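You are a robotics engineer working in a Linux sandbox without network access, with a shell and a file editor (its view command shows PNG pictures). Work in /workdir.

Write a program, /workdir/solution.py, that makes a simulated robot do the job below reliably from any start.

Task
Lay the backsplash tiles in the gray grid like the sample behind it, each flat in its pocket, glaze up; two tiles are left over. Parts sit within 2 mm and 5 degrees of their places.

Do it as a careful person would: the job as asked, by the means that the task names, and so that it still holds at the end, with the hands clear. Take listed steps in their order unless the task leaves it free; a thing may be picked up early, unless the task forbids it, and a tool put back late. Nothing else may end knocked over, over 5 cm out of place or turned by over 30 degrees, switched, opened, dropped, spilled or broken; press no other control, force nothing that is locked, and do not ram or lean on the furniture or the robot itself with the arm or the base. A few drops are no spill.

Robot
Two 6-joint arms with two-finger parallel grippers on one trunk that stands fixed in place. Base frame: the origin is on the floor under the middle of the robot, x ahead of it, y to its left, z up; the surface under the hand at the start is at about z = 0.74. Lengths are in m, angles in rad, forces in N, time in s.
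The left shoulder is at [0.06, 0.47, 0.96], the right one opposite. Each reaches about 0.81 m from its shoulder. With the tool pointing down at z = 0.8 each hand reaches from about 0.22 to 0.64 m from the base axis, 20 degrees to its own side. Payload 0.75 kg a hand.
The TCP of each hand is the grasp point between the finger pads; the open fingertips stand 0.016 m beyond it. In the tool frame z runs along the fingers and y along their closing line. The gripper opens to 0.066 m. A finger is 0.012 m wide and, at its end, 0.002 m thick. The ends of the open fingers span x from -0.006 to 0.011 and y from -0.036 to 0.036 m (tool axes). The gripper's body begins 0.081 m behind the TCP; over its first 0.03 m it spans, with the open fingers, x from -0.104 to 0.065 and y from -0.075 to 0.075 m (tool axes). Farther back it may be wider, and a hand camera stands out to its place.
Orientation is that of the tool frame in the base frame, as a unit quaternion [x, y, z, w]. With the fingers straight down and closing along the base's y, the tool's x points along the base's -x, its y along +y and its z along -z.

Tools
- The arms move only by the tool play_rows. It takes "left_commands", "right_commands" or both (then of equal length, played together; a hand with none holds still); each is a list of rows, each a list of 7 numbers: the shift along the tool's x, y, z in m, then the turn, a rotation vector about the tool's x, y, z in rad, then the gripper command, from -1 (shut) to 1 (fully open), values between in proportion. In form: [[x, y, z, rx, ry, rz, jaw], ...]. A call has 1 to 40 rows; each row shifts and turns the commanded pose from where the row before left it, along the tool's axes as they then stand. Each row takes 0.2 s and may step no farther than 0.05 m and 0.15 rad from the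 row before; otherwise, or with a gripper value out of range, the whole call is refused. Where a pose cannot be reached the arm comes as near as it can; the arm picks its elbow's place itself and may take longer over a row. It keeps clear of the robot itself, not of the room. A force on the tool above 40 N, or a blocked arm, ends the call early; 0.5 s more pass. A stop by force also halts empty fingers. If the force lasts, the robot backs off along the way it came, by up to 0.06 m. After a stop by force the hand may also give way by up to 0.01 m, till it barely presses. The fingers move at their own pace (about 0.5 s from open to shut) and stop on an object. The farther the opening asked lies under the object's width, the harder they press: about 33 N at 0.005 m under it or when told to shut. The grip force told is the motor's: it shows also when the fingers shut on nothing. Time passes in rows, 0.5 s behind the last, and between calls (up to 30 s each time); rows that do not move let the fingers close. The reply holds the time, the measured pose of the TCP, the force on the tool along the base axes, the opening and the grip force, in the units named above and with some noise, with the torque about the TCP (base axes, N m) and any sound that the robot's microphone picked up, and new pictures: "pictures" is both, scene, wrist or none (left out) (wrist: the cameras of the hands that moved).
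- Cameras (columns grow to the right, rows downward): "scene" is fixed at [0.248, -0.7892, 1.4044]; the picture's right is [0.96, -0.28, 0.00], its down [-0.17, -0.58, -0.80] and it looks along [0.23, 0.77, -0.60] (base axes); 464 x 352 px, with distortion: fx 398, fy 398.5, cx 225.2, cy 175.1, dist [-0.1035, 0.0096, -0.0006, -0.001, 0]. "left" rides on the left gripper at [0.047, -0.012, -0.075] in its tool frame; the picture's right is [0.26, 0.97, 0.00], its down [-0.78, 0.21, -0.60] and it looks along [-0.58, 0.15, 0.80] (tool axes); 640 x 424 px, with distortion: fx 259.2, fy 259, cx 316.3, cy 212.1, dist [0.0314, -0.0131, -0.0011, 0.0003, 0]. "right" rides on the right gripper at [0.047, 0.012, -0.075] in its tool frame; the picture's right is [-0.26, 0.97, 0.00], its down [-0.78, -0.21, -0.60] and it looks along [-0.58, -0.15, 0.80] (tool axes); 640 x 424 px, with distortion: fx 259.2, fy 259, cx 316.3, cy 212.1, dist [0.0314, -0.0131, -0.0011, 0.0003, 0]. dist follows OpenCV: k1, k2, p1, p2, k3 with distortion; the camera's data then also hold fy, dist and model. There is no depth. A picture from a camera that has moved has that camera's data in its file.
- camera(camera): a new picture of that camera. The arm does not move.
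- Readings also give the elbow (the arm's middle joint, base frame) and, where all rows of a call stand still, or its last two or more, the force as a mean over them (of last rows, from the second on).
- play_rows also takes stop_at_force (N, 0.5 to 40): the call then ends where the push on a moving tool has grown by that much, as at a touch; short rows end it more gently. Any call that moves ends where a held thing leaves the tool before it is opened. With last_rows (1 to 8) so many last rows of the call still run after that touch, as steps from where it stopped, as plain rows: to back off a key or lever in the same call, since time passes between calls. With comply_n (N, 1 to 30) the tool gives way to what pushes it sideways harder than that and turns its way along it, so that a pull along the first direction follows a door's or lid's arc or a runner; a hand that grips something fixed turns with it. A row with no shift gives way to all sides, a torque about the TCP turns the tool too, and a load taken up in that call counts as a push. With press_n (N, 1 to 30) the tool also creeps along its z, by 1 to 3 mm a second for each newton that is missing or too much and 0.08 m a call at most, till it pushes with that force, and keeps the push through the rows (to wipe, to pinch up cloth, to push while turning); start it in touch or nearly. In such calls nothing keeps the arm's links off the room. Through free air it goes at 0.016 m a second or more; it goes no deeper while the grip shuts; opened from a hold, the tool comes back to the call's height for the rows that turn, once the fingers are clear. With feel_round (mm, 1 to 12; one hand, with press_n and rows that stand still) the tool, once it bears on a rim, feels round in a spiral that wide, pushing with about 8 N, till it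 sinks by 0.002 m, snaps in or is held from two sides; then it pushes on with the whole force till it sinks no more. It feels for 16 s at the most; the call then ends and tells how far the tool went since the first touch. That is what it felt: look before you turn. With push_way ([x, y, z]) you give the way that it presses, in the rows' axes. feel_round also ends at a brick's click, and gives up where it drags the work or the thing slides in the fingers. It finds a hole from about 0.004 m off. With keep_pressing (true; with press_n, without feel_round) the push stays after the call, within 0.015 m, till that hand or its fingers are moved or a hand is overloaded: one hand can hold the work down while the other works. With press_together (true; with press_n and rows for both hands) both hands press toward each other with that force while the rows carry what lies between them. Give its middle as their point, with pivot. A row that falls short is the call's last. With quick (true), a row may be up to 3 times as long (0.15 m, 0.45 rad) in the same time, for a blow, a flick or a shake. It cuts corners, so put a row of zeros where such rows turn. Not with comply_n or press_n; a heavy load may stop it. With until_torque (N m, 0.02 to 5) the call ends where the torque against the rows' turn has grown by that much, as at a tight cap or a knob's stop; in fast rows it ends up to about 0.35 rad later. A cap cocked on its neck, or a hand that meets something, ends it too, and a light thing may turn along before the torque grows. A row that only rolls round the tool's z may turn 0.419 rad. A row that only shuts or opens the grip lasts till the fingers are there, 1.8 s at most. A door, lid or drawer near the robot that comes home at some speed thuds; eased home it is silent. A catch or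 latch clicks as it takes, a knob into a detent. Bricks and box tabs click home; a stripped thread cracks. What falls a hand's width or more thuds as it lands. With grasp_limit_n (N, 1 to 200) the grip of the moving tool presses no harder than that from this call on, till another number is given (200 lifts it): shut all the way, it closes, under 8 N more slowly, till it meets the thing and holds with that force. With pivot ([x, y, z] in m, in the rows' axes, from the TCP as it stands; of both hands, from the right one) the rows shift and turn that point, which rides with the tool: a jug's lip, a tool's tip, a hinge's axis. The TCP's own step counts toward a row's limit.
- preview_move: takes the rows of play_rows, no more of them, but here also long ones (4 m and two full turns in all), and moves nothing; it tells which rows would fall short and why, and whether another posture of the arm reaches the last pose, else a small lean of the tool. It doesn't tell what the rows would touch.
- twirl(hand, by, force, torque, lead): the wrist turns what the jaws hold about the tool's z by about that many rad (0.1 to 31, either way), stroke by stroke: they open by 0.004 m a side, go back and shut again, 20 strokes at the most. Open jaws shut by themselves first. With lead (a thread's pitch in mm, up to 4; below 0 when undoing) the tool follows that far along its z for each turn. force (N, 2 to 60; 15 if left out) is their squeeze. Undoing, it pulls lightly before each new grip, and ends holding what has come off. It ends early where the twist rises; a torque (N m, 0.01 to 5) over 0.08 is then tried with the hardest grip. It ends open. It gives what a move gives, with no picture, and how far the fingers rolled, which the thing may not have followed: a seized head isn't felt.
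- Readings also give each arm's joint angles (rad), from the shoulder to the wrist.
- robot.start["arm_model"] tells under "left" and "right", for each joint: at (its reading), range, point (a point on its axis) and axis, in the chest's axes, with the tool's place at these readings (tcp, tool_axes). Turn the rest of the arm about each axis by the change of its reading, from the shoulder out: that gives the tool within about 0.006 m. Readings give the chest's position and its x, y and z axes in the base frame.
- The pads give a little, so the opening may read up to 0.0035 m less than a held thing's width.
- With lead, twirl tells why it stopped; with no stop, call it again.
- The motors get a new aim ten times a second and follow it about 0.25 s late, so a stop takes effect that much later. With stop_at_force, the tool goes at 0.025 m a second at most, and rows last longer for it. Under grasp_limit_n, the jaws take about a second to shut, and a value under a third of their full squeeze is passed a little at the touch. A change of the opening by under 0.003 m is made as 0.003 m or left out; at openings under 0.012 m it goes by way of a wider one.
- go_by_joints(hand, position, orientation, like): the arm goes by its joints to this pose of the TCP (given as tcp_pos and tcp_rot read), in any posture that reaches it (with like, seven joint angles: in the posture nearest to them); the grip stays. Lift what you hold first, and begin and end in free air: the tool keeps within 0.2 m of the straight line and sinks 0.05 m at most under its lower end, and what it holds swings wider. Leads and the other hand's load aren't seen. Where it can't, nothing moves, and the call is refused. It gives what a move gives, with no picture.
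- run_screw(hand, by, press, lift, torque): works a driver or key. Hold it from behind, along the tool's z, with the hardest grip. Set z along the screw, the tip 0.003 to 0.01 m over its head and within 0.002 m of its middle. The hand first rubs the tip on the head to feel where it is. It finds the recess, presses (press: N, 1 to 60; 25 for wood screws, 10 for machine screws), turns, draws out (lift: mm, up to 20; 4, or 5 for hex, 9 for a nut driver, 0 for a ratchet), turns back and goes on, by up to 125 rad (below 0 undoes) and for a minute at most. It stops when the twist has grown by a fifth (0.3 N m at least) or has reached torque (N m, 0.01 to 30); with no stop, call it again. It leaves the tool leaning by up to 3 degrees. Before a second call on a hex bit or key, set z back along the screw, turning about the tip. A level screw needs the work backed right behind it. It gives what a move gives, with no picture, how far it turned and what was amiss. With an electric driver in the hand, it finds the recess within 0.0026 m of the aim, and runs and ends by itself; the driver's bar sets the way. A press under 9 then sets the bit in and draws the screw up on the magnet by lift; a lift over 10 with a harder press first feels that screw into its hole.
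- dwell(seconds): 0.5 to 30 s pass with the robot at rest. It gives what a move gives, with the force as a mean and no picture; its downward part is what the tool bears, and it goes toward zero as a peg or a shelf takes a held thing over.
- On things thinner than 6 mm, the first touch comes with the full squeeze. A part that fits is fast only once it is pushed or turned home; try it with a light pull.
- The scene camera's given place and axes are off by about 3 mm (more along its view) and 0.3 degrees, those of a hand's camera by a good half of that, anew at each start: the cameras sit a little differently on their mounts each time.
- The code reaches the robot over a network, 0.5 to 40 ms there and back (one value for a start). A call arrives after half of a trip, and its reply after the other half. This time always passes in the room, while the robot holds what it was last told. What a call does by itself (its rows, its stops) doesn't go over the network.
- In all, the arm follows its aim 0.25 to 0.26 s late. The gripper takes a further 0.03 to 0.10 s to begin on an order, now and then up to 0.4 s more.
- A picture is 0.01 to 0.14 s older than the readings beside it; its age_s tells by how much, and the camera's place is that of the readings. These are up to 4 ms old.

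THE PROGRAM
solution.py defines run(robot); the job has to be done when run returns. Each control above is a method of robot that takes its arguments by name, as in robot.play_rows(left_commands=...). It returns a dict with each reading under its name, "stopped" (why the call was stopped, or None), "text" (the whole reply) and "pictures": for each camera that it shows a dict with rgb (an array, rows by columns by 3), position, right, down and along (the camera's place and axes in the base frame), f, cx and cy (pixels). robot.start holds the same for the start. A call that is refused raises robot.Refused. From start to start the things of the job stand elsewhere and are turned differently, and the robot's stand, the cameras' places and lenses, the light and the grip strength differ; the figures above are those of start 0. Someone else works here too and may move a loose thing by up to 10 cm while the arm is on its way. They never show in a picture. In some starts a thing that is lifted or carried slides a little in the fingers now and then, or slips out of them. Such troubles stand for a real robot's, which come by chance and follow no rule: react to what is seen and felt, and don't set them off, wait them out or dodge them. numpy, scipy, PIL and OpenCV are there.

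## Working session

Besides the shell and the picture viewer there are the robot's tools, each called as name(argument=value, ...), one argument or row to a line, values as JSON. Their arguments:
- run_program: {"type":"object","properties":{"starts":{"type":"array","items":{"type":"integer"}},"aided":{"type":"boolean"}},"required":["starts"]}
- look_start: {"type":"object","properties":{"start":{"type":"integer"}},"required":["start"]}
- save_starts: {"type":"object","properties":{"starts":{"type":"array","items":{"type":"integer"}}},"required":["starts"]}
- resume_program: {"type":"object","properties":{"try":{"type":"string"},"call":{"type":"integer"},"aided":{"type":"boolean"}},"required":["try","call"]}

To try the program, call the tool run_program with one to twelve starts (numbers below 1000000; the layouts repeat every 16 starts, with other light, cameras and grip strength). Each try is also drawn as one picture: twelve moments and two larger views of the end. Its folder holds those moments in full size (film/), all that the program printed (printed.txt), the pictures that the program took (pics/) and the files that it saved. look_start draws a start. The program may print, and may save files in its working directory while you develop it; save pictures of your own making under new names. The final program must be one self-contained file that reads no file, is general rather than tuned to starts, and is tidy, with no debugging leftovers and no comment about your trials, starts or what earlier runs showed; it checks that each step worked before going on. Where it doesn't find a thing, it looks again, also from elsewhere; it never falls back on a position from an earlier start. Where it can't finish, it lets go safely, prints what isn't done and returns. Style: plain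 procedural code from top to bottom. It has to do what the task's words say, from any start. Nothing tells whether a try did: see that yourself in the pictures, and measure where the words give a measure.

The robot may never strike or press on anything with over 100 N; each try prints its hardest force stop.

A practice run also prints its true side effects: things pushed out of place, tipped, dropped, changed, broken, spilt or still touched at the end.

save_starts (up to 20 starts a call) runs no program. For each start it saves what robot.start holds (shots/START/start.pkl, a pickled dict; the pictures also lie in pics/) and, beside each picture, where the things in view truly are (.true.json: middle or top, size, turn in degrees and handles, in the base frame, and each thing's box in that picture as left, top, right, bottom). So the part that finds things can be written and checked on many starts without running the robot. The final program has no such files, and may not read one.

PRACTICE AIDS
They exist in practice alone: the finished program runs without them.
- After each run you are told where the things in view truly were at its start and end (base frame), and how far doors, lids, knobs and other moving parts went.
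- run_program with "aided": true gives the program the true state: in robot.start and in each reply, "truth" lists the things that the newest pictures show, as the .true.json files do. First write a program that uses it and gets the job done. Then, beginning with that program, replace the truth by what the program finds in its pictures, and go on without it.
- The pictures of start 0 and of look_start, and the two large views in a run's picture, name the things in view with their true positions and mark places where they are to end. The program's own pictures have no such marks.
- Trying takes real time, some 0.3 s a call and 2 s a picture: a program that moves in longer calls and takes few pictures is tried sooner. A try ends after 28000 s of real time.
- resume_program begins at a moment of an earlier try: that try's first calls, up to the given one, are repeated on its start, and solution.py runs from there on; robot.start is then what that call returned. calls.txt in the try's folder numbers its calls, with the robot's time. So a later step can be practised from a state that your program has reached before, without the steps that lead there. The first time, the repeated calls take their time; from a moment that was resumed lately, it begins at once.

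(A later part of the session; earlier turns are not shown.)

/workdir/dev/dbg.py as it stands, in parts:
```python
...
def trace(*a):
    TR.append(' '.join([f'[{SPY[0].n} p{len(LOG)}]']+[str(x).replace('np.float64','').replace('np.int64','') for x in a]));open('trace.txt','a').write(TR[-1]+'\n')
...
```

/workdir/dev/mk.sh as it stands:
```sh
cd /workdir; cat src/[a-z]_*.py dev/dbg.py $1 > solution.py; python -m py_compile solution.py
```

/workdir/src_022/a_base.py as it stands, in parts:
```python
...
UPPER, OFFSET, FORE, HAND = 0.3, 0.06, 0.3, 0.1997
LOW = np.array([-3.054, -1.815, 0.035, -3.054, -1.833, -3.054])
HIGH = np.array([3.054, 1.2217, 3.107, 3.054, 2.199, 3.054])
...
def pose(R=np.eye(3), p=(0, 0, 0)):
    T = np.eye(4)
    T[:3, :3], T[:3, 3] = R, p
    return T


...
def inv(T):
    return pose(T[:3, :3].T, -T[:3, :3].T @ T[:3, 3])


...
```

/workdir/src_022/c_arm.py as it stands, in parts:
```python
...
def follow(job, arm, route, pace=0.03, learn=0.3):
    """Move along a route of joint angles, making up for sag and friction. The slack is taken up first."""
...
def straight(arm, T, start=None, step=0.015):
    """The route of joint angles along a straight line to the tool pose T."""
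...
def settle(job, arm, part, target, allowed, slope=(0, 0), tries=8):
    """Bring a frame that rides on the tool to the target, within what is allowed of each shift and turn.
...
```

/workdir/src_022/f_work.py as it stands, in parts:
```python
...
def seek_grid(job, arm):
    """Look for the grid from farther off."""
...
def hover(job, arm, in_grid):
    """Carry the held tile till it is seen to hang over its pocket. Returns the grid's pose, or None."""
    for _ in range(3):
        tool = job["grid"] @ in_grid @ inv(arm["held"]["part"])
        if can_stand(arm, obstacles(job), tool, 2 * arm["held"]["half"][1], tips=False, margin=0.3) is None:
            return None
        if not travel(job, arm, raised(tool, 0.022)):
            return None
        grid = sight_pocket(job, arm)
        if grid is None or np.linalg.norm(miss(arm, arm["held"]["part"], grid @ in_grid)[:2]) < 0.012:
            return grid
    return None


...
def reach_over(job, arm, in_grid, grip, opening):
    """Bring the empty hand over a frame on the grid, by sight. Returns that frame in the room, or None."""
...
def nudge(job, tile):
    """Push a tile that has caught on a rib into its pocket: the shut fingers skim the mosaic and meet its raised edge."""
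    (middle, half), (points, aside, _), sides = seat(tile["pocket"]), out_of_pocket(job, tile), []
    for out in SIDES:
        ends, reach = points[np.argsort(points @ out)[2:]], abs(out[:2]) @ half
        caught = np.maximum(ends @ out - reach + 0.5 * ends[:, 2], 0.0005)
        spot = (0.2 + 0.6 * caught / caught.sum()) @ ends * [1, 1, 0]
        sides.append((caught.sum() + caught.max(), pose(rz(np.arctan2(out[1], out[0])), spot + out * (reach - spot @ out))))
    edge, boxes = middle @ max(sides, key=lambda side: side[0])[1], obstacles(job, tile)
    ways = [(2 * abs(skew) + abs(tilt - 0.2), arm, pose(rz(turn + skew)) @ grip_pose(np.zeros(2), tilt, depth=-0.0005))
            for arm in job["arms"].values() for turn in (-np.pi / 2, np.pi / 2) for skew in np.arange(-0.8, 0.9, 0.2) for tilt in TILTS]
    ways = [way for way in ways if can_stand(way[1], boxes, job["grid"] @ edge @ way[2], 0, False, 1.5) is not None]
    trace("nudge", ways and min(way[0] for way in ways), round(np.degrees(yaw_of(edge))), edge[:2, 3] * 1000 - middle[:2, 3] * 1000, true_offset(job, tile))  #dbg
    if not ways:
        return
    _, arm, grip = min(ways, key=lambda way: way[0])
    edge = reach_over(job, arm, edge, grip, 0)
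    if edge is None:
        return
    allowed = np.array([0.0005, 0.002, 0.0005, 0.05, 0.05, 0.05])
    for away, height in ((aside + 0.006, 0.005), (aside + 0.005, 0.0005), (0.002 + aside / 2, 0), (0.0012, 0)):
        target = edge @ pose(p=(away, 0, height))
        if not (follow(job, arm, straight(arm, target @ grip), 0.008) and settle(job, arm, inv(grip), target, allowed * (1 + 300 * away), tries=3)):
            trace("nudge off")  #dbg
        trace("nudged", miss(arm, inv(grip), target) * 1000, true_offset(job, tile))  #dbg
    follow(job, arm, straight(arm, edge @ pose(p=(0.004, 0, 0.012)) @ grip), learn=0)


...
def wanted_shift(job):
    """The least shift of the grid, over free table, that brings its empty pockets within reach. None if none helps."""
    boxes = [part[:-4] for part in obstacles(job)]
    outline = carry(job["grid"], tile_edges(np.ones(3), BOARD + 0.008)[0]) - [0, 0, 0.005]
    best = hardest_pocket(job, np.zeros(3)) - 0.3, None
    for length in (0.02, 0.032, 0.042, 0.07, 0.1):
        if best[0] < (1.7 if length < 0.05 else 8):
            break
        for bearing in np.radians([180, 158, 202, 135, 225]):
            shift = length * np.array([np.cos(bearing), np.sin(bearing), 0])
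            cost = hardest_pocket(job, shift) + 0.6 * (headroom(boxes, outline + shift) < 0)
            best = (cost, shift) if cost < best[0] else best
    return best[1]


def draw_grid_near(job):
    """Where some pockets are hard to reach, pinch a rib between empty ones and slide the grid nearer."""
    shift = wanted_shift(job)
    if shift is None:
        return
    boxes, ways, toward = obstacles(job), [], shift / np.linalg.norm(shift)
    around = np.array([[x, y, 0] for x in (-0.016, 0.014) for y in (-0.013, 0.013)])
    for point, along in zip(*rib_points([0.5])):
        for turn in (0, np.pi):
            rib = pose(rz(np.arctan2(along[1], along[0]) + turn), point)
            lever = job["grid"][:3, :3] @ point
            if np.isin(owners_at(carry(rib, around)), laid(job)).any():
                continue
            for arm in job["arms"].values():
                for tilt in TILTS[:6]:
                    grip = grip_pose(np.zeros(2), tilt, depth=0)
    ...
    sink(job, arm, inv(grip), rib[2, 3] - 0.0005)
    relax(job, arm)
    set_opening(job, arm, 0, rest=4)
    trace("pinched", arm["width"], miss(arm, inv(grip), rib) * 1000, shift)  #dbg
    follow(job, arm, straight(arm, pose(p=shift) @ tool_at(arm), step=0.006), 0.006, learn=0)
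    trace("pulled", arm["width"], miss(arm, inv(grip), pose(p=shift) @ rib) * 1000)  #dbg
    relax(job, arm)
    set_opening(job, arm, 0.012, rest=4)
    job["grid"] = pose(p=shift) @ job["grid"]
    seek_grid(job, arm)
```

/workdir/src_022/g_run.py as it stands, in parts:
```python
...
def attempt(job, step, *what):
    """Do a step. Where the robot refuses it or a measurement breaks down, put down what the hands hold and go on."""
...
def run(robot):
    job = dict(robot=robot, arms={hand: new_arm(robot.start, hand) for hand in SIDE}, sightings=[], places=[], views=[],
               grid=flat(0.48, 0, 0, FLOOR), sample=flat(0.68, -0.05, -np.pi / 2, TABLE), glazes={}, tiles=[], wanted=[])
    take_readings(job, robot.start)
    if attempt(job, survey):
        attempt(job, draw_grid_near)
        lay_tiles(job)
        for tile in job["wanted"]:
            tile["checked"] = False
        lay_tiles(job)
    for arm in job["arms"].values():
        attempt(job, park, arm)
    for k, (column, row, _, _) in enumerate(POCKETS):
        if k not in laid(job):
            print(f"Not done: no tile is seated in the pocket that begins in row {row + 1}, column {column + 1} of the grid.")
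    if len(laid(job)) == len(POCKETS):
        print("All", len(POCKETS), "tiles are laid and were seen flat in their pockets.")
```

```bash
cd /workdir && python - <<'E'
import re
def sub(f,a,b):
    s=open(f).read();assert s.count(a)==1,(f,a,s.count(a));open(f,'w').write(s.replace(a,b))
sub('src/a_base.py','LOW = np.array([-3.054, -1.815, 0.035, -3.054, -1.833, -3.054])','LOW = np.array([-3.054, -1.815, 0.035, -3.054, 0.12, -3.054])       # the wrist stays bent: straight, it may flip')
sub('src/f_work.py','''        if not (follow(job, arm, straight(arm, target @ grip), 0.008) and settle(job, arm, inv(grip), target, allowed * (1 + 300 * away), tries=3)):
            trace("nudge off")  #dbg
''','''        if not follow(job, arm, straight(arm, target @ grip), 0.008):
            break
        settle(job, arm, inv(grip), target, allowed * (1 + 300 * away), tries=3)
''')
sub('src/f_work.py','''    """The least shift of the grid, over free table, that brings its empty pockets within reach. None if none helps."""''','''    """The least shift of the grid, over free table, that brings its empty pockets within reach. None if none helps.

    All shifts together stay under 5 cm, unless a pocket can't be reached at all."""''')
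sub('src/f_work.py','''shift = length * np.array([np.cos(bearing), np.sin(bearing), 0])
''','''shift = length * np.array([np.cos(bearing), np.sin(bearing), 0]) - job["drawn"]
''')
sub('src/f_work.py','''    """Where some pockets are hard to reach, pinch a rib between empty ones and slide the grid nearer."""
    shift = wanted_shift(job)
    if shift is None:
        return
''','''    """Where some pockets are hard to reach, pinch a rib between empty ones and slide the grid nearer.

    Returns whether it has tried that."""
    shift = wanted_shift(job)
    if shift is None:
        return False
''')
sub('src/f_work.py','''    if not ways:
        return
    _, arm, rib, grip = min(ways, key=lambda way: way[0])
    rib = reach_over(job, arm, rib, grip, 0.016)
    if rib is None:
        return
''','''    if not ways:
        return False
    _, arm, rib, grip = min(ways, key=lambda way: way[0])
    rib, before = reach_over(job, arm, rib, grip, 0.016), job["grid"][:3, 3]
    if rib is None:
        return True
''')
sub('src/f_work.py','''    job["grid"] = pose(p=shift) @ job["grid"]
    seek_grid(job, arm)
''','''    job["grid"] = pose(p=shift) @ job["grid"]
    seek_grid(job, arm)
    moved = job["grid"][:3, 3] - before
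    job["drawn"] += moved if np.linalg.norm(moved - shift) < 0.025 else shift
    trace("drawn", job["drawn"] * 1000)  #dbg
    return True
''')
sub('src/g_run.py','''        attempt(job, draw_grid_near)
''','''        for _ in range(3):
            if not attempt(job, draw_grid_near):
                break
''')
sub('src/g_run.py','''glazes={}, tiles=[], wanted=[])''','''glazes={}, tiles=[], wanted=[],
               drawn=np.zeros(3))''')
E
for s in 32 35 37 42 44 46; do echo == $s; grep -E "=====" runs/022_start$s/trace.txt | sed 's/.*===== //' | awk '{print $1,$2,$4}' | sort | uniq -c | awk '$1>2 || $4=="True"' ; grep -c "] nudge [0-9\[]" runs/022_start$s/trace.txt; grep -c MISLAID runs/022_start$s/trace.txt; done; grep -A40 "979 p192" runs/022_start37/trace.txt | cut -c1-200
```

```text
== 32
      3 long brown False
11
10
== 35
      1 small teal True
12
10
== 37
      1 large cream True
10
11
== 42
      3 long brown False
10
10
== 44
      3 long brown False
12
12
== 46
      3 large cream False
      3 long brown False
      1 short black True
      1 short white True
5
10
[979 p192] landed [ 0.33 -0.25 -2.32  2.94 -2.94  1.75] 0.4 ('TRUE', array([-6.7, -2.6,  5. ]), (0.0), 0)
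[979 p192] MISLAID True large cream tile ('TRUE', array([-6.7, -2.6,  5. ]), (0.0), 0)
[981 p192] released 1 0.0543 ('TRUE', array([-6.6,  0.7,  2. ]), (0.0), 3)
[982 p192] travel 0 0 1
[985 p193] grid 26 106 0.8 0.56 [-0.14 -0.48  0.26 -0.21  0.23  8.86]
[985 p193] grid searched ((113), (0.82))
[985 p193] grid 14 108 0.81 0.56 [-0.03 -0.06  0.24 -0.23  0.37 -0.32]
[985 p193] near right [ 0.25 -0.22] False
[985 p193] travel 0 0 34
[988 p193] travel 0 0 10
[991 p194] grid 26 185 0.93 0.9 [ 3.9  -2.37  0.82 -2.86  1.12  7.23]
[991 p194] near left [0.13 0.33] True
[991 p194] travel 0 0 8
[994 p195] grid 26 176 0.84 0.64 [ 0.4   0.85 -0.05 -0.28  0.19 -0.4 ]
[994 p195] near left [-0.12 -0.32] True
[994 p195] travel 0 0 5
[997 p196] grid 26 231 0.81 0.55 [ 0.47 -0.44  0.77 -0.27  2.48  1.92]
[997 p196] grid searched ((187), (0.75))
[997 p196] grid 14 230 0.81 0.55 [ 0.36  0.06  0.77 -0.39  2.46 -2.15]
[997 p196] near left [0.34 0.1 ] False
[997 p196] travel 0 0 4
[1000 p197] grid 26 241 0.76 0.6 [-0.02 -0.22  1.33 -1.66 -1.33 -1.69]
[1000 p197] grid searched ((249), (0.76))
[1000 p197] grid 14 243 0.76 0.61 [ 0.16  0.42  1.37 -1.77 -1.68 -6.95]
[1000 p197] near left [0.51 0.51] False
[1000 p197] seat 0 2 0.33 [0.5  0.5  0.   0.27] 0.66 [0.6  0.92 0.   0.96] [ 0.15  0.59  2.5   1.25 53.62 -0.69] 0.04 ('TRUE', array([-6.6,  0.7,  2. ]), (0.0), 3)
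[1000 p197] seat 6 2 0.79 [0.05 1.   0.6  0.  ] 0.86 [0.15 1.   0.65 0.  ] [ -0.09   0.2    2.59 -82.74  15.96   2.74] 0.04 ('TRUE', array([ 0.4,  0.9, -0. ]), (0.0), 0)
[1000 p197] seat 5 2 0.82 [0.45 1.   0.65 0.  ] 0.91 [0.45 1.   0.65 0.29] [  0.45  -0.32   1.4  -22.17  15.55   1.39] 0.07 ('TRUE', array([ 0.9, -0.8, -0. ]), (0.0), 0)
[1000 p197] seat 7 2 0.57 [0.   0.3  0.07 0.5 ] 0.97 [0.36 0.3  0.5  0.5 ] [ 1.02 -0.38  0.96 -6.42 -2.17  0.07] 0.23 ('TRUE', array([ 1.2, -1.1, -0. ]), (0.0), 0)
[1000 p197] seat 1 2 0.69 [0.4  0.86 0.5  0.43] 0.73 [0.4  1.   0.5  0.43] [-0.41  0.3   1.06  5.05  3.85 11.44] 0.13 ('TRUE', array([ 0.9, -0.1, -0. ]), (0.0), 0)
[1000 p197] travel 0 0 3
[1003 p198] grid 26 225 0.73 0.68 [-1.02  0.32  2.99 -0.37  2.03  8.35]
[1003 p198] near left [0.29 0.2 ] True
[1003 p198] travel 0 0 5
[1006 p199] grid 26 232 0.95 0.82 [ 1.13 -0.56  0.24 -1.4   2.44 -7.63]
[1006 p199] near left [-0.04 -0.24] True
[1006 p199] travel 0 0 11
[1008 p199] travel 0 0 16
[1011 p200] grid 26 438 0.92 0.91 [ 0.71  0.65  0.9   2.34 -1.69 -0.7 ]
[1011 p200] near right [-0.13  0.31] True
[1011 p200] seat 0 3 0.51 [0.6  0.67 0.   0.67] 0.67 [1.   0.67 0.33 0.67] [ -5.49   0.7    0.5  -15.    60.4   -3.89] 0.03 ('TRUE', array([-6.6,  0.7,  2. ]), (0.0), 3)
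[1011 p200] stray? 0.68 [0.67 0.56 0.43 1.  ] 0.03 [ -76.73   28.79   14.06   77.53  -27.72 3138.22]
```

```bash
cd /workdir && grep -B32 "979 p192\] landed" runs/022_start37/trace.txt | cut -c1-220; grep -A200 "1011 p200\] seat 0" runs/022_start37/trace.txt | grep -v -E "stray\?|travel|near |grid " | head -40 | cut -c1-220
```

```text
[930 p185] over 0 0.001 [ 0.73  1.09 -7.13  5.23  0.59  2.83] [-0.15 -0.34] [0.96 0.88 1.18 0.33 1.22 1.05] ('TRUE', array([ 0.9, -0.6,  6. ]), (0.0), 0)
[932 p185] landed [ 0.21 -0.57 -1.36 -2.82  1.8   1.61] 0.6 ('TRUE', array([ 0.2, -1.8, -0. ]), (0.0), 0)
[934 p185] released 0 0.0576 ('TRUE', array([ 0.2, -1.8, -0. ]), (0.0), 0)
[935 p185] travel 0 0 3
[938 p186] grid 26 270 0.97 0.9 [-0.32 -0.18  0.37 -0.93  0.13 -1.44]
[938 p186] near right [ 0.25 -0.04] True
[938 p186] travel 0 0 4
[941 p187] grid 26 333 0.95 0.94 [ 0.4  -0.99  0.35  0.6  -2.08 -0.05]
[941 p187] near right [-0.13  0.31] True
[941 p187] travel 0 0 10
[943 p187] travel 0 0 13
[946 p188] grid 26 253 0.94 0.85 [-0.19 -0.84  0.93 -0.32  1.1   1.4 ]
[946 p188] near left [-0.12 -0.32] True
[946 p188] seat 6 3 0.95 [0.8  0.8  0.97 0.83] 0.91 [0.8  0.8  0.97 0.67] [-0.7   0.48  1.56  5.04 -8.01  1.91] 0.07 ('TRUE', array([-0.1, -0.3, -0. ]), (0.0), 0)
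[946 p188] seat 5 3 0.96 [1.   0.81 1.   1.  ] 0.94 [1.   0.71 1.   1.  ] [  0.28  -0.32   0.99  -8.12 -25.32  -2.18] 0.01 ('TRUE', array([ 0.2, -1.8, -0. ]), (0.0), 0)
[946 p188] ===== large cream tile False ('right', array([0.04, 0.03]), 0, (0.6), (1.6), True)
[946 p188] travel 0 0 13
[948 p188] travel 0 0 35
[952 p189] first True 1.0 [1.   0.38 1.   1.  ] [-1.19 -2.2   1.2   0.38 -2.25  0.27]
[954 p190] second 1.0 [1.   0.69 1.   1.  ] [-1.38 -1.9   0.88  0.26 -2.89  0.24]
[956 p190] settled 1 [-0.11  0.1  -0.32 -2.11 -2.67  5.93]
[958 p190] down 0.014 [-0.12  0.15  0.28 -2.03 -2.38  4.18]
[960 p190] shut 0.0519 20.6 [ 0.7   0.98  0.33  4.4  -5.74  6.09]
[960 p190] travel 0 0 10
[963 p191] held 0.98 [1.   0.77 1.   0.69] [ 0.15 -0.11  0.53 -1.77  4.97  3.87]
[963 p191] grid 26 41 0.94 0.19 [-4.67  1.19  0.38  0.34 -0.95  0.17]
[965 p191] settled 1 [-0.4  -0.45 -0.47 -2.52  7.84  5.5 ]
[966 p191] settled 0 [ 0.82 -0.63 -1.12 -3.74 -4.55 -4.61]
[967 p192] held 1.0 [1.   0.77 1.   0.77] [ 0.07 -0.07  0.49 -1.64  3.53  4.19]
[967 p192] grid 12 36 0.94 0.67 [-0.44  0.08 -0.07  0.68 -0.68  0.02]
[976 p192] settled 9 [-0.34  0.13  1.17  4.7  -0.99  1.33]
[976 p192] over 0 0.0018 [-0.45 -0.37 -6.33  4.7  -0.99  1.33] [0.07 0.31] [ 1.14  0.95  0.97 -0.1   1.17 -1.73] ('TRUE', array([-6.9, -1.6,  9. ]), (0.0), 0)
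[979 p192] landed [ 0.33 -0.25 -2.32  2.94 -2.94  1.75] 0.4 ('TRUE', array([-6.7, -2.6,  5. ]), (0.0), 0)
[1011 p200] seat 0 3 0.51 [0.6  0.67 0.   0.67] 0.67 [1.   0.67 0.33 0.67] [ -5.49   0.7    0.5  -15.    60.4   -3.89] 0.03 ('TRUE', array([-6.6,  0.7,  2. ]), (0.0), 3)
[1011 p200] stray [ -76.72   28.79   14.1    79.34  -26.05 3138.39] ('TRUE', array([-76.6,  28.7,  14. ]), 0, 3)
[1011 p200] ===== large cream tile True ('left', array([0.04, 0.03]), 2, (2.4), (1.2), True)
[1018 p201] first False 1.0 [1.   1.   1.   0.38] [ -0.93  -1.14   2.26 -19.71  -1.21   3.96]
[1020 p202] second 0.99 [1.   0.96 1.   0.69] [ -1.35  -1.81   1.14 -26.74   7.48   2.23]
[1029 p202] settled 7 [  0.55  -0.28  -0.97   6.53 -10.03   0.46]
[1032 p202] down 0.0025 [  0.06  -0.22  -2.24   0.4  -10.71   1.79]
[1034 p202] shut 0.0519 21.3 [  0.16  -0.09  -2.64   0.4  -10.72   1.8 ]
[1037 p203] held 0.9 [1.   0.46 1.   0.77] [ 0.18 -0.13  0.95  1.87  2.88  0.76]
[1039 p203] settled 1 [ 0.66 -0.51  0.04 -7.36 -3.12  0.34]
[1040 p203] settled 0 [ 0.34  0.06  1.28 -3.8  -0.65  2.33]
[1041 p204] held 0.98 [1.   0.69 1.   0.77] [0.09 0.08 1.35 1.22 3.1  0.73]
[1048 p204] settled 7 [-0.24  0.31 -0.45 -1.62  9.37  1.14]
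[1048 p204] over 0 0.0018 [-0.99  1.18 -7.95 -1.62  9.37  1.14] [ 0.23 -0.27] [ 1.07  0.74  1.39 -0.16  0.94 -2.21] ('TRUE', array([ 2. , -1.6,  7. ]), (0.0), 1)
[1051 p204] landed [-0.06 -0.1  -2.02 -7.51  6.74  2.62] 0.2 ('TRUE', array([0.6, 0.2, 1. ]), (0.0), 1)
[1053 p204] released 1 0.0549 ('TRUE', array([ 0.6,  0.2, -0. ]), (0.0), 0)
[1066 p207] seat 0 3 1.0 [1. 1. 1. 1.] 1.0 [1. 1. 1. 1.] [ 0.25  0.77 -0.08 -4.41 -0.57 -0.04] 0.02 ('TRUE', array([ 0.6,  0.2, -0. ]), (0.0), 0)
[1066 p207] seat 6 3 0.96 [1.   0.97 0.43 0.73] 0.96 [1.   0.97 0.43 0.73] [-0.19 -0.8   0.12  8.94 10.53 -0.54] 0.07 ('TRUE', array([ 0.6, -0.1, -0. ]), (0.0), 0)
[1066 p207] seat 5 3 0.97 [0.53 1.   0.73 0.52] 0.97 [0.53 1.   0.73 0.52] [-0.06 -0.28  0.04 -1.08 -5.13 -4.08] 0.01 ('TRUE', array([ 0.9, -0.8, -0. ]), (0.0), 0)
[1066 p207] seat 7 3 1.0 [0.33 0.6  1.   0.73] 1.0 [0.33 0.6  1.   0.73] [ 0.17 -0.35 -0.11  5.96 -0.38 -0.1 ] 0.05 ('TRUE', array([ 1. , -0.1, -0. ]), (0.0), 0)
[1066 p207] seat 1 3 0.93 [0.57 0.33 1.   0.76] 0.99 [0.6  0.52 1.   0.76] [-0.    0.28  0.4  24.42 -6.33  8.31] 0.06 ('TRUE', array([ 0.7,  0.9, -0. ]), (0.0), 0)
[1075 p210] seat 0 3 0.98 [0.33 0.33 0.23 0.23] 0.98 [0.33 0.33 0.23 0.23] [  1.     0.16  -0.17   6.01 -10.54  -2.88] 0.03 ('TRUE', array([ 0.6,  0.2, -0. ]), (0.0), 0)
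[1075 p210] seat 10 3 0.99 [1.   1.   1.   0.86] 0.98 [1.   1.   1.   0.81] [-0.15 -0.13  0.67  5.95 -0.16 -9.94] 0.06 ('TRUE', array([ 0.3, -0.3, -0. ]), (-1.0), 0)
[1075 p210] seat 6 3 0.92 [0.6  0.23 0.17 0.63] 0.87 [0.6  0.13 0.17 0.63] [-0.58 -1.34 -0.46 -2.02 -4.38 -0.77] 0.09 ('TRUE', array([ 0.6, -0.1, -0. ]), (0.0), 0)
[1075 p210] seat 9 3 0.99 [1.   0.92 0.67 1.  ] 0.99 [1.   0.92 0.67 1.  ] [ 0.47  0.27  0.66  2.35 -0.59 -0.6 ] 0.27 ('TRUE', array([ 1. ,  0.2, -0. ]), (0.0), 0)
[1075 p210] seat 5 3 1.0 [0.23 0.   0.13 0.33] 1.0 [0.23 0.   0.13 0.33] [ 0.82 -0.73  0.53  1.43 17.04  2.14] 0.05 ('TRUE', array([ 0.9, -0.8, -0. ]), (0.0), 0)
[1075 p210] seat 3 3 0.77 [0.33 0.3  0.67 0.6 ] 0.87 [0.33 0.57 0.86 0.37] [  0.36  -0.89   1.64  -7.81 -25.56  -3.99] 0.07 ('TRUE', array([ 1.2, -0.4, -0. ]), (0.0), 0)
[1075 p210] seat 8 3 1.0 [1. 1. 1. 1.] 1.0 [1. 1. 1. 1.] [  0.14  -0.18   0.53  -1.39  -8.76 -12.74] 0.06 ('TRUE', array([ 0.7,  0.6, -0. ]), (-1.0), 0)
[1075 p210] seat 2 3 1.0 [0.97 0.43 0.57 1.  ] 1.0 [0.97 0.43 0.57 1.  ] [ -0.63   0.11   0.19  -8.45 -12.88  -3.  ] 0.04 ('TRUE', array([-0.3,  0.4, -0. ]), (0.0), 0)
[1075 p210] seat 7 3 0.99 [1.   0.97 0.57 0.83] 0.99 [1.   0.97 0.57 0.83] [ 0.1  -0.51  0.57  0.32 -1.8   0.51] 0.08 ('TRUE', array([ 1. , -0.1, -0. ]), (0.0), 0)
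[1075 p210] seat 4 3 1.0 [0.53 0.63 1.   1.  ] 0.98 [0.53 0.57 1.   1.  ] [-0.21  0.47  0.63  3.91 -1.07 -0.17] 0.02 ('TRUE', array([ 0.7,  0.6, -0. ]), (0.0), 0)
[1075 p210] seat 1 3 1.0 [0.57 0.33 0.37 0.86] 0.96 [0.53 0.33 0.33 0.86] [  0.11   0.09  -0.05  -2.42 -15.97   2.78] 0.18 ('TRUE', array([ 0.7,  0.9, -0. ]), (0.0), 0)
[1075 p210] seat 11 3 1.0 [1. 1. 1. 1.] 1.0 [1. 1. 1. 1.] [ 0.46 -0.09  0.59  6.01 19.94 -2.08] 0.02 ('TRUE', array([ 1. , -0.3, -0. ]), (0.0), 0)
[1088 p213] seat 0 3 0.95 [0.47 0.64 0.2  0.33] 0.95 [0.47 0.64 0.2  0.33] [ 0.12  0.69  0.22  5.96  2.11 -0.06] 0.01 ('TRUE', array([ 0.6,  0.2, -0. ]), (0.0), 0)
[1088 p213] seat 6 3 0.88 [0.1  0.3  0.03 0.03] 1.0 [0.1  0.3  0.07 0.07] [  0.58  -0.2    2.18 -10.4   57.81 -16.98] 9 ('TRUE', array([ 0.6, -0.1, -0. ]), (0.0), 0)
[1088 p213] seat 5 3 1.0 [0.07 0.33 0.1  0.  ] 1.0 [0.07 0.33 0.1  0.  ] [  0.46  -0.02   0.65 -15.92  14.4    3.99] 9 ('TRUE', array([ 0.9, -0.8, -0. ]), (0.0), 0)
[1088 p213] seat 3 3 0.93 [1.   0.77 1.   1.  ] 0.88 [0.95 0.7  0.9  1.  ] [ 0.36 -0.27  0.9  22.76 -0.3   1.55] 0.07 ('TRUE', array([ 1.2, -0.4, -0. ]), (0.0), 0)
[1099 p216] seat 0 3 1.0 [0.53 0.85 0.8  0.77] 1.0 [0.53 0.85 0.8  0.79] [ 0.21  0.53  0.44  2.48 -3.49 -3.52] 0.03 ('TRUE', array([ 0.6,  0.2, -0. ]), (0.0), 0)
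[1099 p216] seat 6 3 0.9 [0.77 0.9  1.   0.57] 0.83 [0.77 0.87 0.9  0.47] [-0.08 -0.92  0.51 10.12 -1.31  3.43] 0.06 ('TRUE', array([ 0.6, -0.1, -0. ]), (0.0), 0)
[1099 p216] seat 5 3 0.91 [1.   0.95 0.97 0.67] 0.97 [1.   1.   0.97 0.9 ] [  0.04  -0.4    0.39  -3.26 -19.13  -0.36] 0.01 ('TRUE', array([ 0.9, -0.8, -0. ]), (0.0), 0)
```

```bash
cd /workdir && sed -i 's/^P_DROP,P_MIS=.*/P_DROP,P_MIS=0.4,0.2/' dev/drop.py && sh dev/mk.sh dev/drop.py
```

```text
(no output)
```

run_program(
  starts=[33,34,36,38,39,40,41,58],
  aided=true,
)

```text
start 33: the program ran to its end; ended at 1867 s after 987 calls; force stops 0; side effects: none; picture: runs/023_start33/film.png
truly, at the start (base frame, m): laying grid middle [0.499, 0.029, 0.748], turned -94.0 degrees; large cream tile middle [0.457, -0.157, 0.746], turned -8.0 degrees; short brown tile middle [0.407, 0.393, 0.746], turned -29.0 degrees; square teal tile middle [0.349, 0.178, 0.746], turned 174.0 degrees; short black tile middle [0.583, -0.249, 0.746], turned -120.0 degrees; square white tile middle [0.52, 0.209, 0.746], turned -98.0 degrees; short white tile middle [0.356, -0.166, 0.746], turned -11.0 degrees; square black tile middle [0.55, -0.15, 0.746], turned -95.0 degrees; short teal tile middle [0.437, 0.248, 0.746], turned 29.0 degrees; small yellow tile middle [0.505, 0.275, 0.746], turned 67.0 degrees; long brown tile middle [0.669, -0.225, 0.746], turned -63.0 degrees; small teal tile middle [0.408, -0.248, 0.746], turned -69.0 degrees; small cream tile middle [0.643, 0.3, 0.746], turned -89.0 degrees; small white tile middle [0.59, 0.325, 0.746], turned -90.0 degrees; square brown tile middle [0.615, 0.24, 0.746], turned -90.0 degrees; mosaic sample middle [0.738, -0.029, 0.817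], turned -125.0 degrees
truly, at the end (base frame, m): laying grid middle [0.501, 0.031, 0.748], turned -93.0 degrees; large cream tile middle [0.533, 0.1, 0.758], turned -93.0 degrees; short brown tile middle [0.529, 0.044, 0.758], turned 176.0 degrees; square teal tile middle [0.527, 0.002, 0.758], turned 86.0 degrees; short black tile middle [0.537, -0.055, 0.758], turned -94.0 degrees; square white tile middle [0.496, -0.053, 0.758], turned 177.0 degrees; short white tile middle [0.479, 0.13, 0.758], turned -3.0 degrees; square black tile middle [0.475, 0.089, 0.758], turned -93.0 degrees; short teal tile middle [0.487, 0.033, 0.758], turned 87.0 degrees; small yellow tile middle [0.484, -0.01, 0.758], turned -2.0 degrees; long brown tile middle [0.457, 0.02, 0.758], turned 87.0 degrees; small teal tile middle [0.454, -0.036, 0.758], turned -93.0 degrees; small cream tile middle [0.452, -0.064, 0.758], turned -93.0 degrees; scrap tray middle [0.47, -0.41, 0.751], turned -90.0 degrees; tap handle middle [0.473, -0.56, 0.876], turned -90.0 degrees; faucet bonnet middle [0.473, -0.56, 0.817], turned -90.0 degrees
The left arm was stopped: stopped in row 12 (left hand): the held thing left the tool; the commanded pose is now the measured one
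The left arm was stopped: stopped in row 6 (left hand): the held thing left the tool; the commanded pose is now the measured one
The right arm was stopped: stopped in row 6 (right hand): the held thing left the tool; the commanded pose is now the measured one
All 12 tiles are laid and were seen flat in their pockets.
calls 987 pics 188 real 937 cpu 139

start 34: the program ran to its end; ended at 2373 s after 1197 calls; force stops 0; side effects: none; picture: runs/023_start34/film.png
truly, at the start (base frame, m): laying grid middle [0.471, -0.069, 0.748], turned -20.0 degrees; large cream tile middle [0.376, -0.229, 0.746], turned 12.0 degrees; short brown tile middle [0.569, 0.305, 0.746], turned -19.0 degrees; square teal tile middle [0.402, 0.154, 0.746], turned -93.0 degrees; short black tile middle [0.567, -0.292, 0.746], turned -66.0 degrees; square white tile middle [0.523, 0.127, 0.746], turned -84.0 degrees; short white tile middle [0.4, -0.388, 0.746], turned 122.0 degrees; square black tile middle [0.485, -0.226, 0.746], turned -89.0 degrees; short teal tile middle [0.533, 0.208, 0.746], turned 1.0 degrees; small yellow tile middle [0.402, 0.085, 0.746], turned -106.0 degrees; long brown tile middle [0.623, -0.355, 0.746], turned -80.0 degrees; small teal tile middle [0.388, -0.307, 0.746], turned -60.0 degrees; small cream tile middle [0.488, 0.278, 0.746], turned -87.0 degrees
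truly, at the end (base frame, m): laying grid middle [0.47, -0.071, 0.748], turned -19.0 degrees; large cream tile middle [0.413, -0.022, 0.758], turned -19.0 degrees; short brown tile middle [0.466, -0.04, 0.758], turned -110.0 degrees; square teal tile middle [0.505, -0.054, 0.758], turned -109.0 degrees; short black tile middle [0.564, -0.058, 0.758], turned -19.0 degrees; square white tile middle [0.551, -0.098, 0.758], turned -109.0 degrees; short white tile middle [0.368, -0.066, 0.758], turned -109.0 degrees; square black tile middle [0.409, -0.08, 0.758], turned 161.0 degrees; short teal tile middle [0.466, -0.084, 0.758], turned 161.0 degrees; small yellow tile middle [0.505, -0.098, 0.758], turned -110.0 degrees; long brown tile middle [0.47, -0.116, 0.758], turned 161.0 degrees; small teal tile middle [0.523, -0.133, 0.758], turned -19.0 degrees; small cream tile middle [0.549, -0.142, 0.758], turned 162.0 degrees; scrap tray middle [0.47, -0.51, 0.751], turned -90.0 degrees; small white tile middle [0.59, 0.225, 0.746], turned -90.0 degrees; square brown tile middle [0.615, 0.14, 0.746], turned -90.0 degrees
All 12 tiles are laid and were seen flat in their pockets.
calls 1197 pics 238 real 1168 cpu 214

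start 36: the program ran to its end; ended at 2339 s after 1176 calls; force stops 0; side effects: none; picture: runs/023_start36/film.png
truly, at the start (base frame, m): laying grid middle [0.585, -0.106, 0.748], turned -91.0 degrees; large cream tile middle [0.474, -0.295, 0.746], turned 11.0 degrees; short brown tile middle [0.446, 0.138, 0.746], turned 3.0 degrees; square teal tile middle [0.434, -0.043, 0.746], turned -89.0 degrees; short black tile middle [0.603, -0.322, 0.746], turned -97.0 degrees; square white tile middle [0.633, 0.092, 0.746], turned -90.0 degrees; short white tile middle [0.521, -0.455, 0.746], turned -31.0 degrees; square black tile middle [0.69, -0.3, 0.746], turned -87.0 degrees; short teal tile middle [0.533, 0.092, 0.746], turned 1.0 degrees; small yellow tile middle [0.472, 0.081, 0.746], turned -68.0 degrees; long brown tile middle [0.697, -0.389, 0.746], turned -118.0 degrees; small teal tile middle [0.506, -0.396, 0.746], turned -124.0 degrees; small cream tile middle [0.538, 0.18, 0.746], turned -101.0 degrees; mosaic sample middle [0.762, -0.107, 0.817], turned -80.0 degrees
truly, at the end (base frame, m): laying grid middle [0.553, -0.121, 0.748], turned -91.0 degrees; large cream tile middle [0.639, -0.108, 0.753], turned -92.0 degrees; short brown tile middle [0.581, -0.107, 0.758], turned -1.0 degrees; square teal tile middle [0.58, -0.15, 0.758], turned -91.0 degrees; short black tile middle [0.594, -0.206, 0.758], turned -91.0 degrees; square white tile middle [0.551, -0.205, 0.758], turned 89.0 degrees; short white tile middle [0.528, -0.022, 0.758], turned -1.0 degrees; square black tile middle [0.527, -0.064, 0.758], turned -1.0 degrees; short teal tile middle [0.54, -0.121, 0.758], turned -91.0 degrees; small yellow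 tile middle [0.538, -0.162, 0.758], turned -91.0 degrees; long brown tile middle [0.51, -0.135, 0.758], turned -91.0 degrees; small teal tile middle [0.509, -0.191, 0.758], turned -91.0 degrees; small cream tile middle [0.509, -0.218, 0.758], turned 180.0 degrees; scrap tray middle [0.57, -0.56, 0.751], turned -90.0 degrees
The right arm was stopped: stopped in row 6 (right hand): the held thing left the tool; the commanded pose is now the measured one
The right arm was stopped: stopped in row 10 (right hand): the held thing left the tool; the commanded pose is now the measured one
Not done: no tile is seated in the pocket that begins in row 1, column 1 of the grid.
calls 1176 pics 240 real 1241 cpu 275

start 38: the program ran to its end; ended at 1884 s after 1071 calls; force stops 0; side effects: none; picture: runs/023_start38/film.png
truly, at the start (base frame, m): laying grid middle [0.483, -0.06, 0.748], turned -107.0 degrees; large cream tile middle [0.389, -0.252, 0.746], turned -18.0 degrees; short brown tile middle [0.337, 0.283, 0.746], turned -12.0 degrees; square teal tile middle [0.385, 0.127, 0.746], turned -82.0 degrees; short black tile middle [0.506, -0.34, 0.746], turned -74.0 degrees; square white tile middle [0.529, 0.13, 0.746], turned -97.0 degrees; short white tile middle [0.382, -0.344, 0.746], turned -20.0 degrees; square black tile middle [0.546, -0.246, 0.746], turned -102.0 degrees; short teal tile middle [0.515, 0.197, 0.746], turned 0.0 degrees; small yellow tile middle [0.39, 0.208, 0.746], turned -105.0 degrees; long brown tile middle [0.638, -0.385, 0.746], turned 109.0 degrees; small teal tile middle [0.448, -0.335, 0.746], turned 128.0 degrees; small cream tile middle [0.493, 0.27, 0.746], turned -100.0 degrees; small white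 tile middle [0.59, 0.225, 0.746], turned -90.0 degrees; square brown tile middle [0.615, 0.14, 0.746], turned -90.0 degrees; mosaic sample middle [0.685, -0.082, 0.817], turned -95.0 degrees
truly, at the end (base frame, m): laying grid middle [0.482, -0.057, 0.748], turned -107.0 degrees; large cream tile middle [0.529, 0.002, 0.758], turned -107.0 degrees; short brown tile middle [0.513, -0.052, 0.758], turned 163.0 degrees; square teal tile middle [0.5, -0.092, 0.758], turned -107.0 degrees; short white tile middle [0.483, 0.046, 0.758], turned -17.0 degrees; square black tile middle [0.471, 0.005, 0.758], turned -107.0 degrees; short teal tile middle [0.468, -0.052, 0.758], turned 73.0 degrees; small yellow tile middle [0.456, -0.093, 0.758], turned 164.0 degrees; long brown tile middle [0.437, -0.059, 0.758], turned 73.0 degrees; small teal tile middle [0.422, -0.112, 0.758], turned 165.0 degrees; scrap tray middle [0.47, -0.51, 0.751], turned -90.0 degrees; tap handle middle [0.473, -0.66, 0.876], turned -90.0 degrees; faucet bonnet middle [0.473, -0.66, 0.817], turned -90.0 degrees; small white tile middle [0.59, 0.225, 0.746], turned -90.0 degrees; square brown tile middle [0.615, 0.14, 0.746], turned -90.0 degrees
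All 12 tiles are laid and were seen flat in their pockets.
calls 1071 pics 214 real 1019 cpu 177

start 39: the program ran to its end; ended at 2092 s after 1077 calls; force stops 0; side effects: none; picture: runs/023_start39/film.png
truly, at the start (base frame, m): laying grid middle [0.543, -0.007, 0.748], turned -82.0 degrees; large cream tile middle [0.397, -0.185, 0.746], turned 19.0 degrees; short brown tile middle [0.389, 0.298, 0.746], turned 21.0 degrees; square teal tile middle [0.416, 0.158, 0.746], turned -94.0 degrees; short black tile middle [0.553, -0.279, 0.746], turned -100.0 degrees; square white tile middle [0.581, 0.17, 0.746], turned -8.0 degrees; short white tile middle [0.428, -0.303, 0.746], turned -24.0 degrees; square black tile middle [0.553, -0.188, 0.746], turned -71.0 degrees; short teal tile middle [0.493, 0.184, 0.746], turned -4.0 degrees; small yellow tile middle [0.586, 0.237, 0.746], turned -98.0 degrees; long brown tile middle [0.622, -0.331, 0.746], turned -57.0 degrees; small teal tile middle [0.481, -0.167, 0.746], turned -96.0 degrees; small cream tile middle [0.599, 0.341, 0.746], turned -90.0 degrees; small white tile middle [0.64, 0.275, 0.746], turned -90.0 degrees; square brown tile middle [0.665, 0.19, 0.746], turned -90.0 degrees
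truly, at the end (base frame, m): laying grid middle [0.528, 0.006, 0.748], turned -80.0 degrees; large cream tile middle [0.545, 0.079, 0.758], turned -80.0 degrees; short brown tile middle [0.553, 0.024, 0.758], turned 10.0 degrees; square teal tile middle [0.56, -0.017, 0.758], turned -171.0 degrees; short black tile middle [0.583, -0.071, 0.758], turned -80.0 degrees; square white tile middle [0.543, -0.077, 0.758], turned -81.0 degrees; short white tile middle [0.485, 0.098, 0.758], turned 10.0 degrees; square black tile middle [0.491, 0.057, 0.758], turned 10.0 degrees; short teal tile middle [0.514, 0.004, 0.758], turned 100.0 degrees; small yellow tile middle [0.521, -0.038, 0.758], turned -81.0 degrees; long brown tile middle [0.489, -0.015, 0.758], turned 99.0 degrees; small teal tile middle [0.498, -0.07, 0.758], turned -81.0 degrees; small cream tile middle [0.503, -0.098, 0.758], turned -172.0 degrees; scrap tray middle [0.52, -0.46, 0.751], turned -90.0 degrees; tap handle middle [0.523, -0.61, 0.876], turned -90.0 degrees; faucet bonnet middle [0.523, -0.61, 0.817], turned -90.0 degrees
All 12 tiles are laid and were seen flat in their pockets.
calls 1077 pics 196 real 1038 cpu 174

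start 40: the program ran to its end; ended at 2602 s after 1349 calls; force stops 0; side effects: none; picture: runs/023_start40/film.png
truly, at the start (base frame, m): laying grid middle [0.539, -0.054, 0.748], turned -37.0 degrees; large cream tile middle [0.397, -0.25, 0.746], turned -23.0 degrees; short brown tile middle [0.368, 0.209, 0.746], turned -44.0 degrees; square teal tile middle [0.495, 0.129, 0.746], turned -89.0 degrees; short black tile middle [0.567, -0.345, 0.746], turned -34.0 degrees; square white tile middle [0.565, 0.139, 0.746], turned -87.0 degrees; short white tile middle [0.493, -0.403, 0.746], turned -18.0 degrees; square black tile middle [0.573, -0.247, 0.746], turned -91.0 degrees; short teal tile middle [0.497, 0.243, 0.746], turned -1.0 degrees; small yellow tile middle [0.432, 0.144, 0.746], turned -70.0 degrees; long brown tile middle [0.653, -0.284, 0.746], turned -74.0 degrees; small teal tile middle [0.419, -0.335, 0.746], turned -102.0 degrees; small cream tile middle [0.63, 0.281, 0.746], turned -101.0 degrees; small white tile middle [0.64, 0.225, 0.746], turned -90.0 degrees; square brown tile middle [0.665, 0.14, 0.746], turned -90.0 degrees
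truly, at the end (base frame, m): laying grid middle [0.54, -0.053, 0.748], turned -36.0 degrees; large cream tile middle [0.5, 0.012, 0.758], turned 144.0 degrees; short brown tile middle [0.546, -0.021, 0.758], turned -126.0 degrees; square teal tile middle [0.579, -0.046, 0.758], turned -126.0 degrees; short black tile middle [0.634, -0.068, 0.758], turned -36.0 degrees; square white tile middle [0.609, -0.102, 0.758], turned -126.0 degrees; short white tile middle [0.445, -0.017, 0.758], turned 54.0 degrees; square black tile middle [0.479, -0.043, 0.758], turned -126.0 degrees; short teal tile middle [0.533, -0.064, 0.758], turned -36.0 degrees; small yellow tile middle [0.566, -0.089, 0.758], turned 144.0 degrees; long brown tile middle [0.526, -0.095, 0.758], turned -36.0 degrees; small teal tile middle [0.572, -0.128, 0.758], turned -126.0 degrees; small cream tile middle [0.594, -0.145, 0.758], turned -126.0 degrees; scrap tray middle [0.52, -0.51, 0.751], turned -90.0 degrees; small white tile middle [0.64, 0.225, 0.746], turned -90.0 degrees
All 12 tiles are laid and were seen flat in their pockets.
calls 1349 pics 263 real 1237 cpu 207

start 41: the program ran to its end; ended at 2509 s after 1282 calls; force stops 0; side effects: none; picture: runs/023_start41/film.png
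truly, at the start (base frame, m): laying grid middle [0.461, -0.065, 0.748], turned -99.0 degrees; large cream tile middle [0.445, -0.261, 0.746], turned 0.0 degrees; short brown tile middle [0.426, 0.292, 0.746], turned 33.0 degrees; square teal tile middle [0.418, 0.125, 0.746], turned -61.0 degrees; short black tile middle [0.566, -0.36, 0.746], turned -64.0 degrees; square white tile middle [0.512, 0.115, 0.746], turned -92.0 degrees; short white tile middle [0.483, -0.389, 0.746], turned -59.0 degrees; square black tile middle [0.56, -0.248, 0.746], turned -84.0 degrees; short teal tile middle [0.522, 0.211, 0.746], turned 2.0 degrees; small yellow tile middle [0.373, 0.211, 0.746], turned -78.0 degrees; long brown tile middle [0.639, -0.303, 0.746], turned -121.0 degrees; small teal tile middle [0.41, -0.353, 0.746], turned -78.0 degrees; small cream tile middle [0.582, 0.282, 0.746], turned -110.0 degrees; small white tile middle [0.59, 0.225, 0.746], turned -90.0 degrees; square brown tile middle [0.615, 0.14, 0.746], turned -90.0 degrees; mosaic sample middle [0.714, -0.075, 0.817], turned -83.0 degrees
truly, at the end (base frame, m): laying grid middle [0.461, -0.065, 0.748], turned -99.0 degrees; large cream tile middle [0.501, -0.001, 0.758], turned -99.0 degrees; short brown tile middle [0.491, -0.055, 0.758], turned -9.0 degrees; square teal tile middle [0.484, -0.097, 0.758], turned -9.0 degrees; short black tile middle [0.49, -0.154, 0.758], turned -99.0 degrees; square white tile middle [0.447, -0.148, 0.758], turned -100.0 degrees; short white tile middle [0.45, 0.036, 0.758], turned -10.0 degrees; square black tile middle [0.442, -0.006, 0.758], turned -99.0 degrees; short teal tile middle [0.448, -0.062, 0.758], turned -99.0 degrees; small yellow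 tile middle [0.403, -0.155, 0.758], turned -9.0 degrees; long brown tile middle [0.418, -0.072, 0.758], turned -99.0 degrees; small teal tile middle [0.409, -0.127, 0.758], turned -10.0 degrees; small cream tile middle [0.582, 0.282, 0.746], turned -110.0 degrees; scrap tray middle [0.47, -0.51, 0.751], turned -90.0 degrees; tap handle middle [0.473, -0.66, 0.876], turned -90.0 degrees; faucet bonnet middle [0.473, -0.66, 0.817], turned -90.0 degrees
Not done: no tile is seated in the pocket that begins in row 3, column 6 of the grid.
calls 1282 pics 281 real 1251 cpu 251

start 58: the program ran to its end; ended at 2318 s after 1159 calls; force stops 0; side effects: none; picture: runs/023_start58/film.png
truly, at the start (base frame, m): laying grid middle [0.522, -0.036, 0.748], turned 2.0 degrees; large cream tile middle [0.453, -0.194, 0.746], turned 34.0 degrees; short brown tile middle [0.498, 0.309, 0.746], turned -10.0 degrees; square teal tile middle [0.457, 0.124, 0.746], turned -96.0 degrees; short black tile middle [0.586, -0.315, 0.746], turned 174.0 degrees; square white tile middle [0.583, 0.115, 0.746], turned -93.0 degrees; short white tile middle [0.408, -0.365, 0.746], turned 12.0 degrees; square black tile middle [0.634, -0.244, 0.746], turned -118.0 degrees; short teal tile middle [0.546, 0.178, 0.746], turned -8.0 degrees; small yellow tile middle [0.527, 0.231, 0.746], turned -71.0 degrees; long brown tile middle [0.705, -0.269, 0.746], turned -93.0 degrees; small teal tile middle [0.549, -0.209, 0.746], turned -81.0 degrees; small cream tile middle [0.575, 0.269, 0.746], turned -64.0 degrees; small white tile middle [0.64, 0.225, 0.746], turned -90.0 degrees; square brown tile middle [0.665, 0.14, 0.746], turned -90.0 degrees
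truly, at the end (base frame, m): laying grid middle [0.494, -0.065, 0.748], turned 2.0 degrees; large cream tile middle [0.422, -0.039, 0.758], turned -177.0 degrees; short brown tile middle [0.479, -0.038, 0.758], turned 92.0 degrees; square teal tile middle [0.521, -0.036, 0.758], turned -87.0 degrees; short black tile middle [0.576, -0.019, 0.758], turned -178.0 degrees; square white tile middle [0.578, -0.061, 0.758], turned -87.0 degrees; short white tile middle [0.398, -0.097, 0.758], turned 92.0 degrees; square black tile middle [0.439, -0.096, 0.758], turned -87.0 degrees; short teal tile middle [0.495, -0.078, 0.758], turned -178.0 degrees; small yellow tile middle [0.536, -0.077, 0.758], turned -88.0 degrees; long brown tile middle [0.51, -0.107, 0.758], turned -177.0 degrees; small teal tile middle [0.565, -0.104, 0.758], turned -87.0 degrees; small cream tile middle [0.593, -0.103, 0.758], turned 3.0 degrees; scrap tray middle [0.52, -0.51, 0.751], turned -90.0 degrees; tap handle middle [0.523, -0.66, 0.876], turned -90.0 degrees; brass ferrule middle [0.523, -0.66, 0.836], turned -90.0 degrees
All 12 tiles are laid and were seen flat in their pockets.
calls 1159 pics 207 real 1107 cpu 172
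```

```bash
cd /workdir && grep -E "match|rivals|sample|=====|DROPPED|MISLAID|EXCEPTION" runs/023_start41/trace.txt | cut -c1-220
```

```text
[1 p1] sample ((404), (0.9), array([ 0.69, -0.06]), (-1.44))
[2 p2] sample None
[68 p21] sample ((389), (0.87), array([ 0.69, -0.07]), (-1.44))
[68 p21] rivals 11 [-0.04  0.02] [[-0.6097282899625456, 0.08755818758486907], [-0.3407580298774263, -0.01614519154145471]] ['small cream tile', 'small white tile']
[68 p21] match 0 [-0.57  0.06  0.22] [-0.52  0.04  0.31] 0.11 [ 0.45 -0.26] large cream tile
[68 p21] match 1 [-1.13 -0.23 -0.19] [-1.18 -0.19 -0.06] 0.14 [0.43 0.3 ] short brown tile
[68 p21] match 2 [ 0.32  0.62 -0.06] [0.34 0.66 0.04] 0.11 [0.42 0.13] square teal tile
[68 p21] match 3 [-0.29 -0.04 -0.34] [-0.29 -0.04 -0.24] 0.1 [ 0.58 -0.36] short black tile
[68 p21] match 4 [-0.46 -0.    0.31] [-0.48 -0.02  0.33] 0.03 [0.52 0.12] square white tile
[68 p21] match 5 [-0.44  0.    0.28] [-0.46 -0.01  0.32] 0.05 [ 0.49 -0.38] short white tile
[68 p21] match 6 [-0.23 -0.05 -0.56] [-0.28 -0.04 -0.22] 0.35 [ 0.57 -0.24] square black tile
[68 p21] match 7 [ 0.4   0.67 -0.1 ] [0.26 0.6  0.07] 0.22 [0.52 0.22] short teal tile
[68 p21] match 8 [-1.41  0.65  0.12] [-1.37  0.66  0.17] 0.07 [0.38 0.22] small yellow tile
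[68 p21] match 9 [-1.2  -0.23 -0.17] [-0.96 -0.17  0.02] 0.31 [ 0.65 -0.3 ] long brown tile
[68 p21] match 10 [ 0.4   0.69 -0.09] [0.11 0.47 0.09] 0.4 [ 0.42 -0.35] small teal tile
[68 p21] match 11 [-0.55  0.05  0.28] [-0.52  0.03  0.33] -0.08 [0.58 0.29] small cream tile
[68 p21] ===== small yellow tile False ('left', array([0.01, 0.01]), 0, (0.0), (0.0), False)
[89 p24] ===== small yellow tile False ('right', array([0.01, 0.01]), 0, (0.1), (0.0), True)
[107 p27] DROPPED small yellow tile ('TRUE', array([ 77.3, 100.3,  -0. ]), 1100, 180)
[377 p108] ===== short teal tile False ('left', array([0.01, 0.03]), 0, (1.1), (1.3), True)
[409 p112] MISLAID True short teal tile ('TRUE', array([4.2, 0.5, 4. ]), (0.0), 1)
[451 p122] ===== small teal tile False ('right', array([0.01, 0.01]), 0, (0.0), (0.0), True)
[466 p125] DROPPED small teal tile ('TRUE', array([160.4, -66.7,  -0. ]), 1623, 0)
[481 p128] ===== small teal tile False ('right', array([0.01, 0.01]), 0, (0.0), (0.0), True)
[521 p135] ===== short brown tile False ('left', array([0.03, 0.01]), 0, (0.0), (0.0), False)
[543 p138] ===== short brown tile False ('right', array([0.03, 0.01]), 0, (0.1), (0.2), True)
[561 p141] DROPPED short brown tile ('TRUE', array([36.3, -5.4, 20. ]), 1710, 23)
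[576 p144] ===== short brown tile True ('right', array([0.03, 0.01]), 0, (0.0), (0.7), True)
[628 p154] ===== long brown tile False ('right', array([0.04, 0.01]), 0, (0.2), (0.8), True)
[654 p158] MISLAID True long brown tile ('TRUE', array([-1. , -1.5,  4. ]), (0.0), 1)
[720 p174] ===== square teal tile False ('right', array([0.03, 0.03]), 0, (3.2), (2.1), True)
[761 p181] ===== square white tile False ('left', array([0.03, 0.03]), 0, (0.1), (0.1), False)
[783 p184] ===== square white tile False ('right', array([0.03, 0.03]), 0, (1.0), (0.7), True)
[810 p188] MISLAID True square white tile ('TRUE', array([-2.8, -1.3,  7. ]), (-0.0), 10)
[835 p194] ===== square white tile True ('right', array([0.03, 0.03]), 0, (0.8), (0.7), True)
[875 p201] ===== square black tile False ('right', array([0.03, 0.03]), 0, (0.1), (0.1), True)
[907 p205] MISLAID True square black tile ('TRUE', array([ 0. , -2.1,  4. ]), (1.0), 0)
[966 p218] ===== small cream tile False ('right', array([0.01, 0.01]), 0, (0.1), (0.8), True)
[1009 p225] ===== short black tile False ('right', array([0.03, 0.01]), 0, (0.2), (0.9), True)
[1055 p235] ===== short white tile False ('right', array([0.01, 0.03]), 0, (0.1), (0.4), True)
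[1086 p239] MISLAID True short white tile ('TRUE', array([-0.7, -0.8,  4. ]), (0.0), 0)
[1146 p252] ===== large cream tile False ('right', array([0.04, 0.03]), 0, (0.2), (1.3), True)
[1174 p256] MISLAID True large cream tile ('TRUE', array([2.5, 1.8, 4. ]), (0.0), 0)
```

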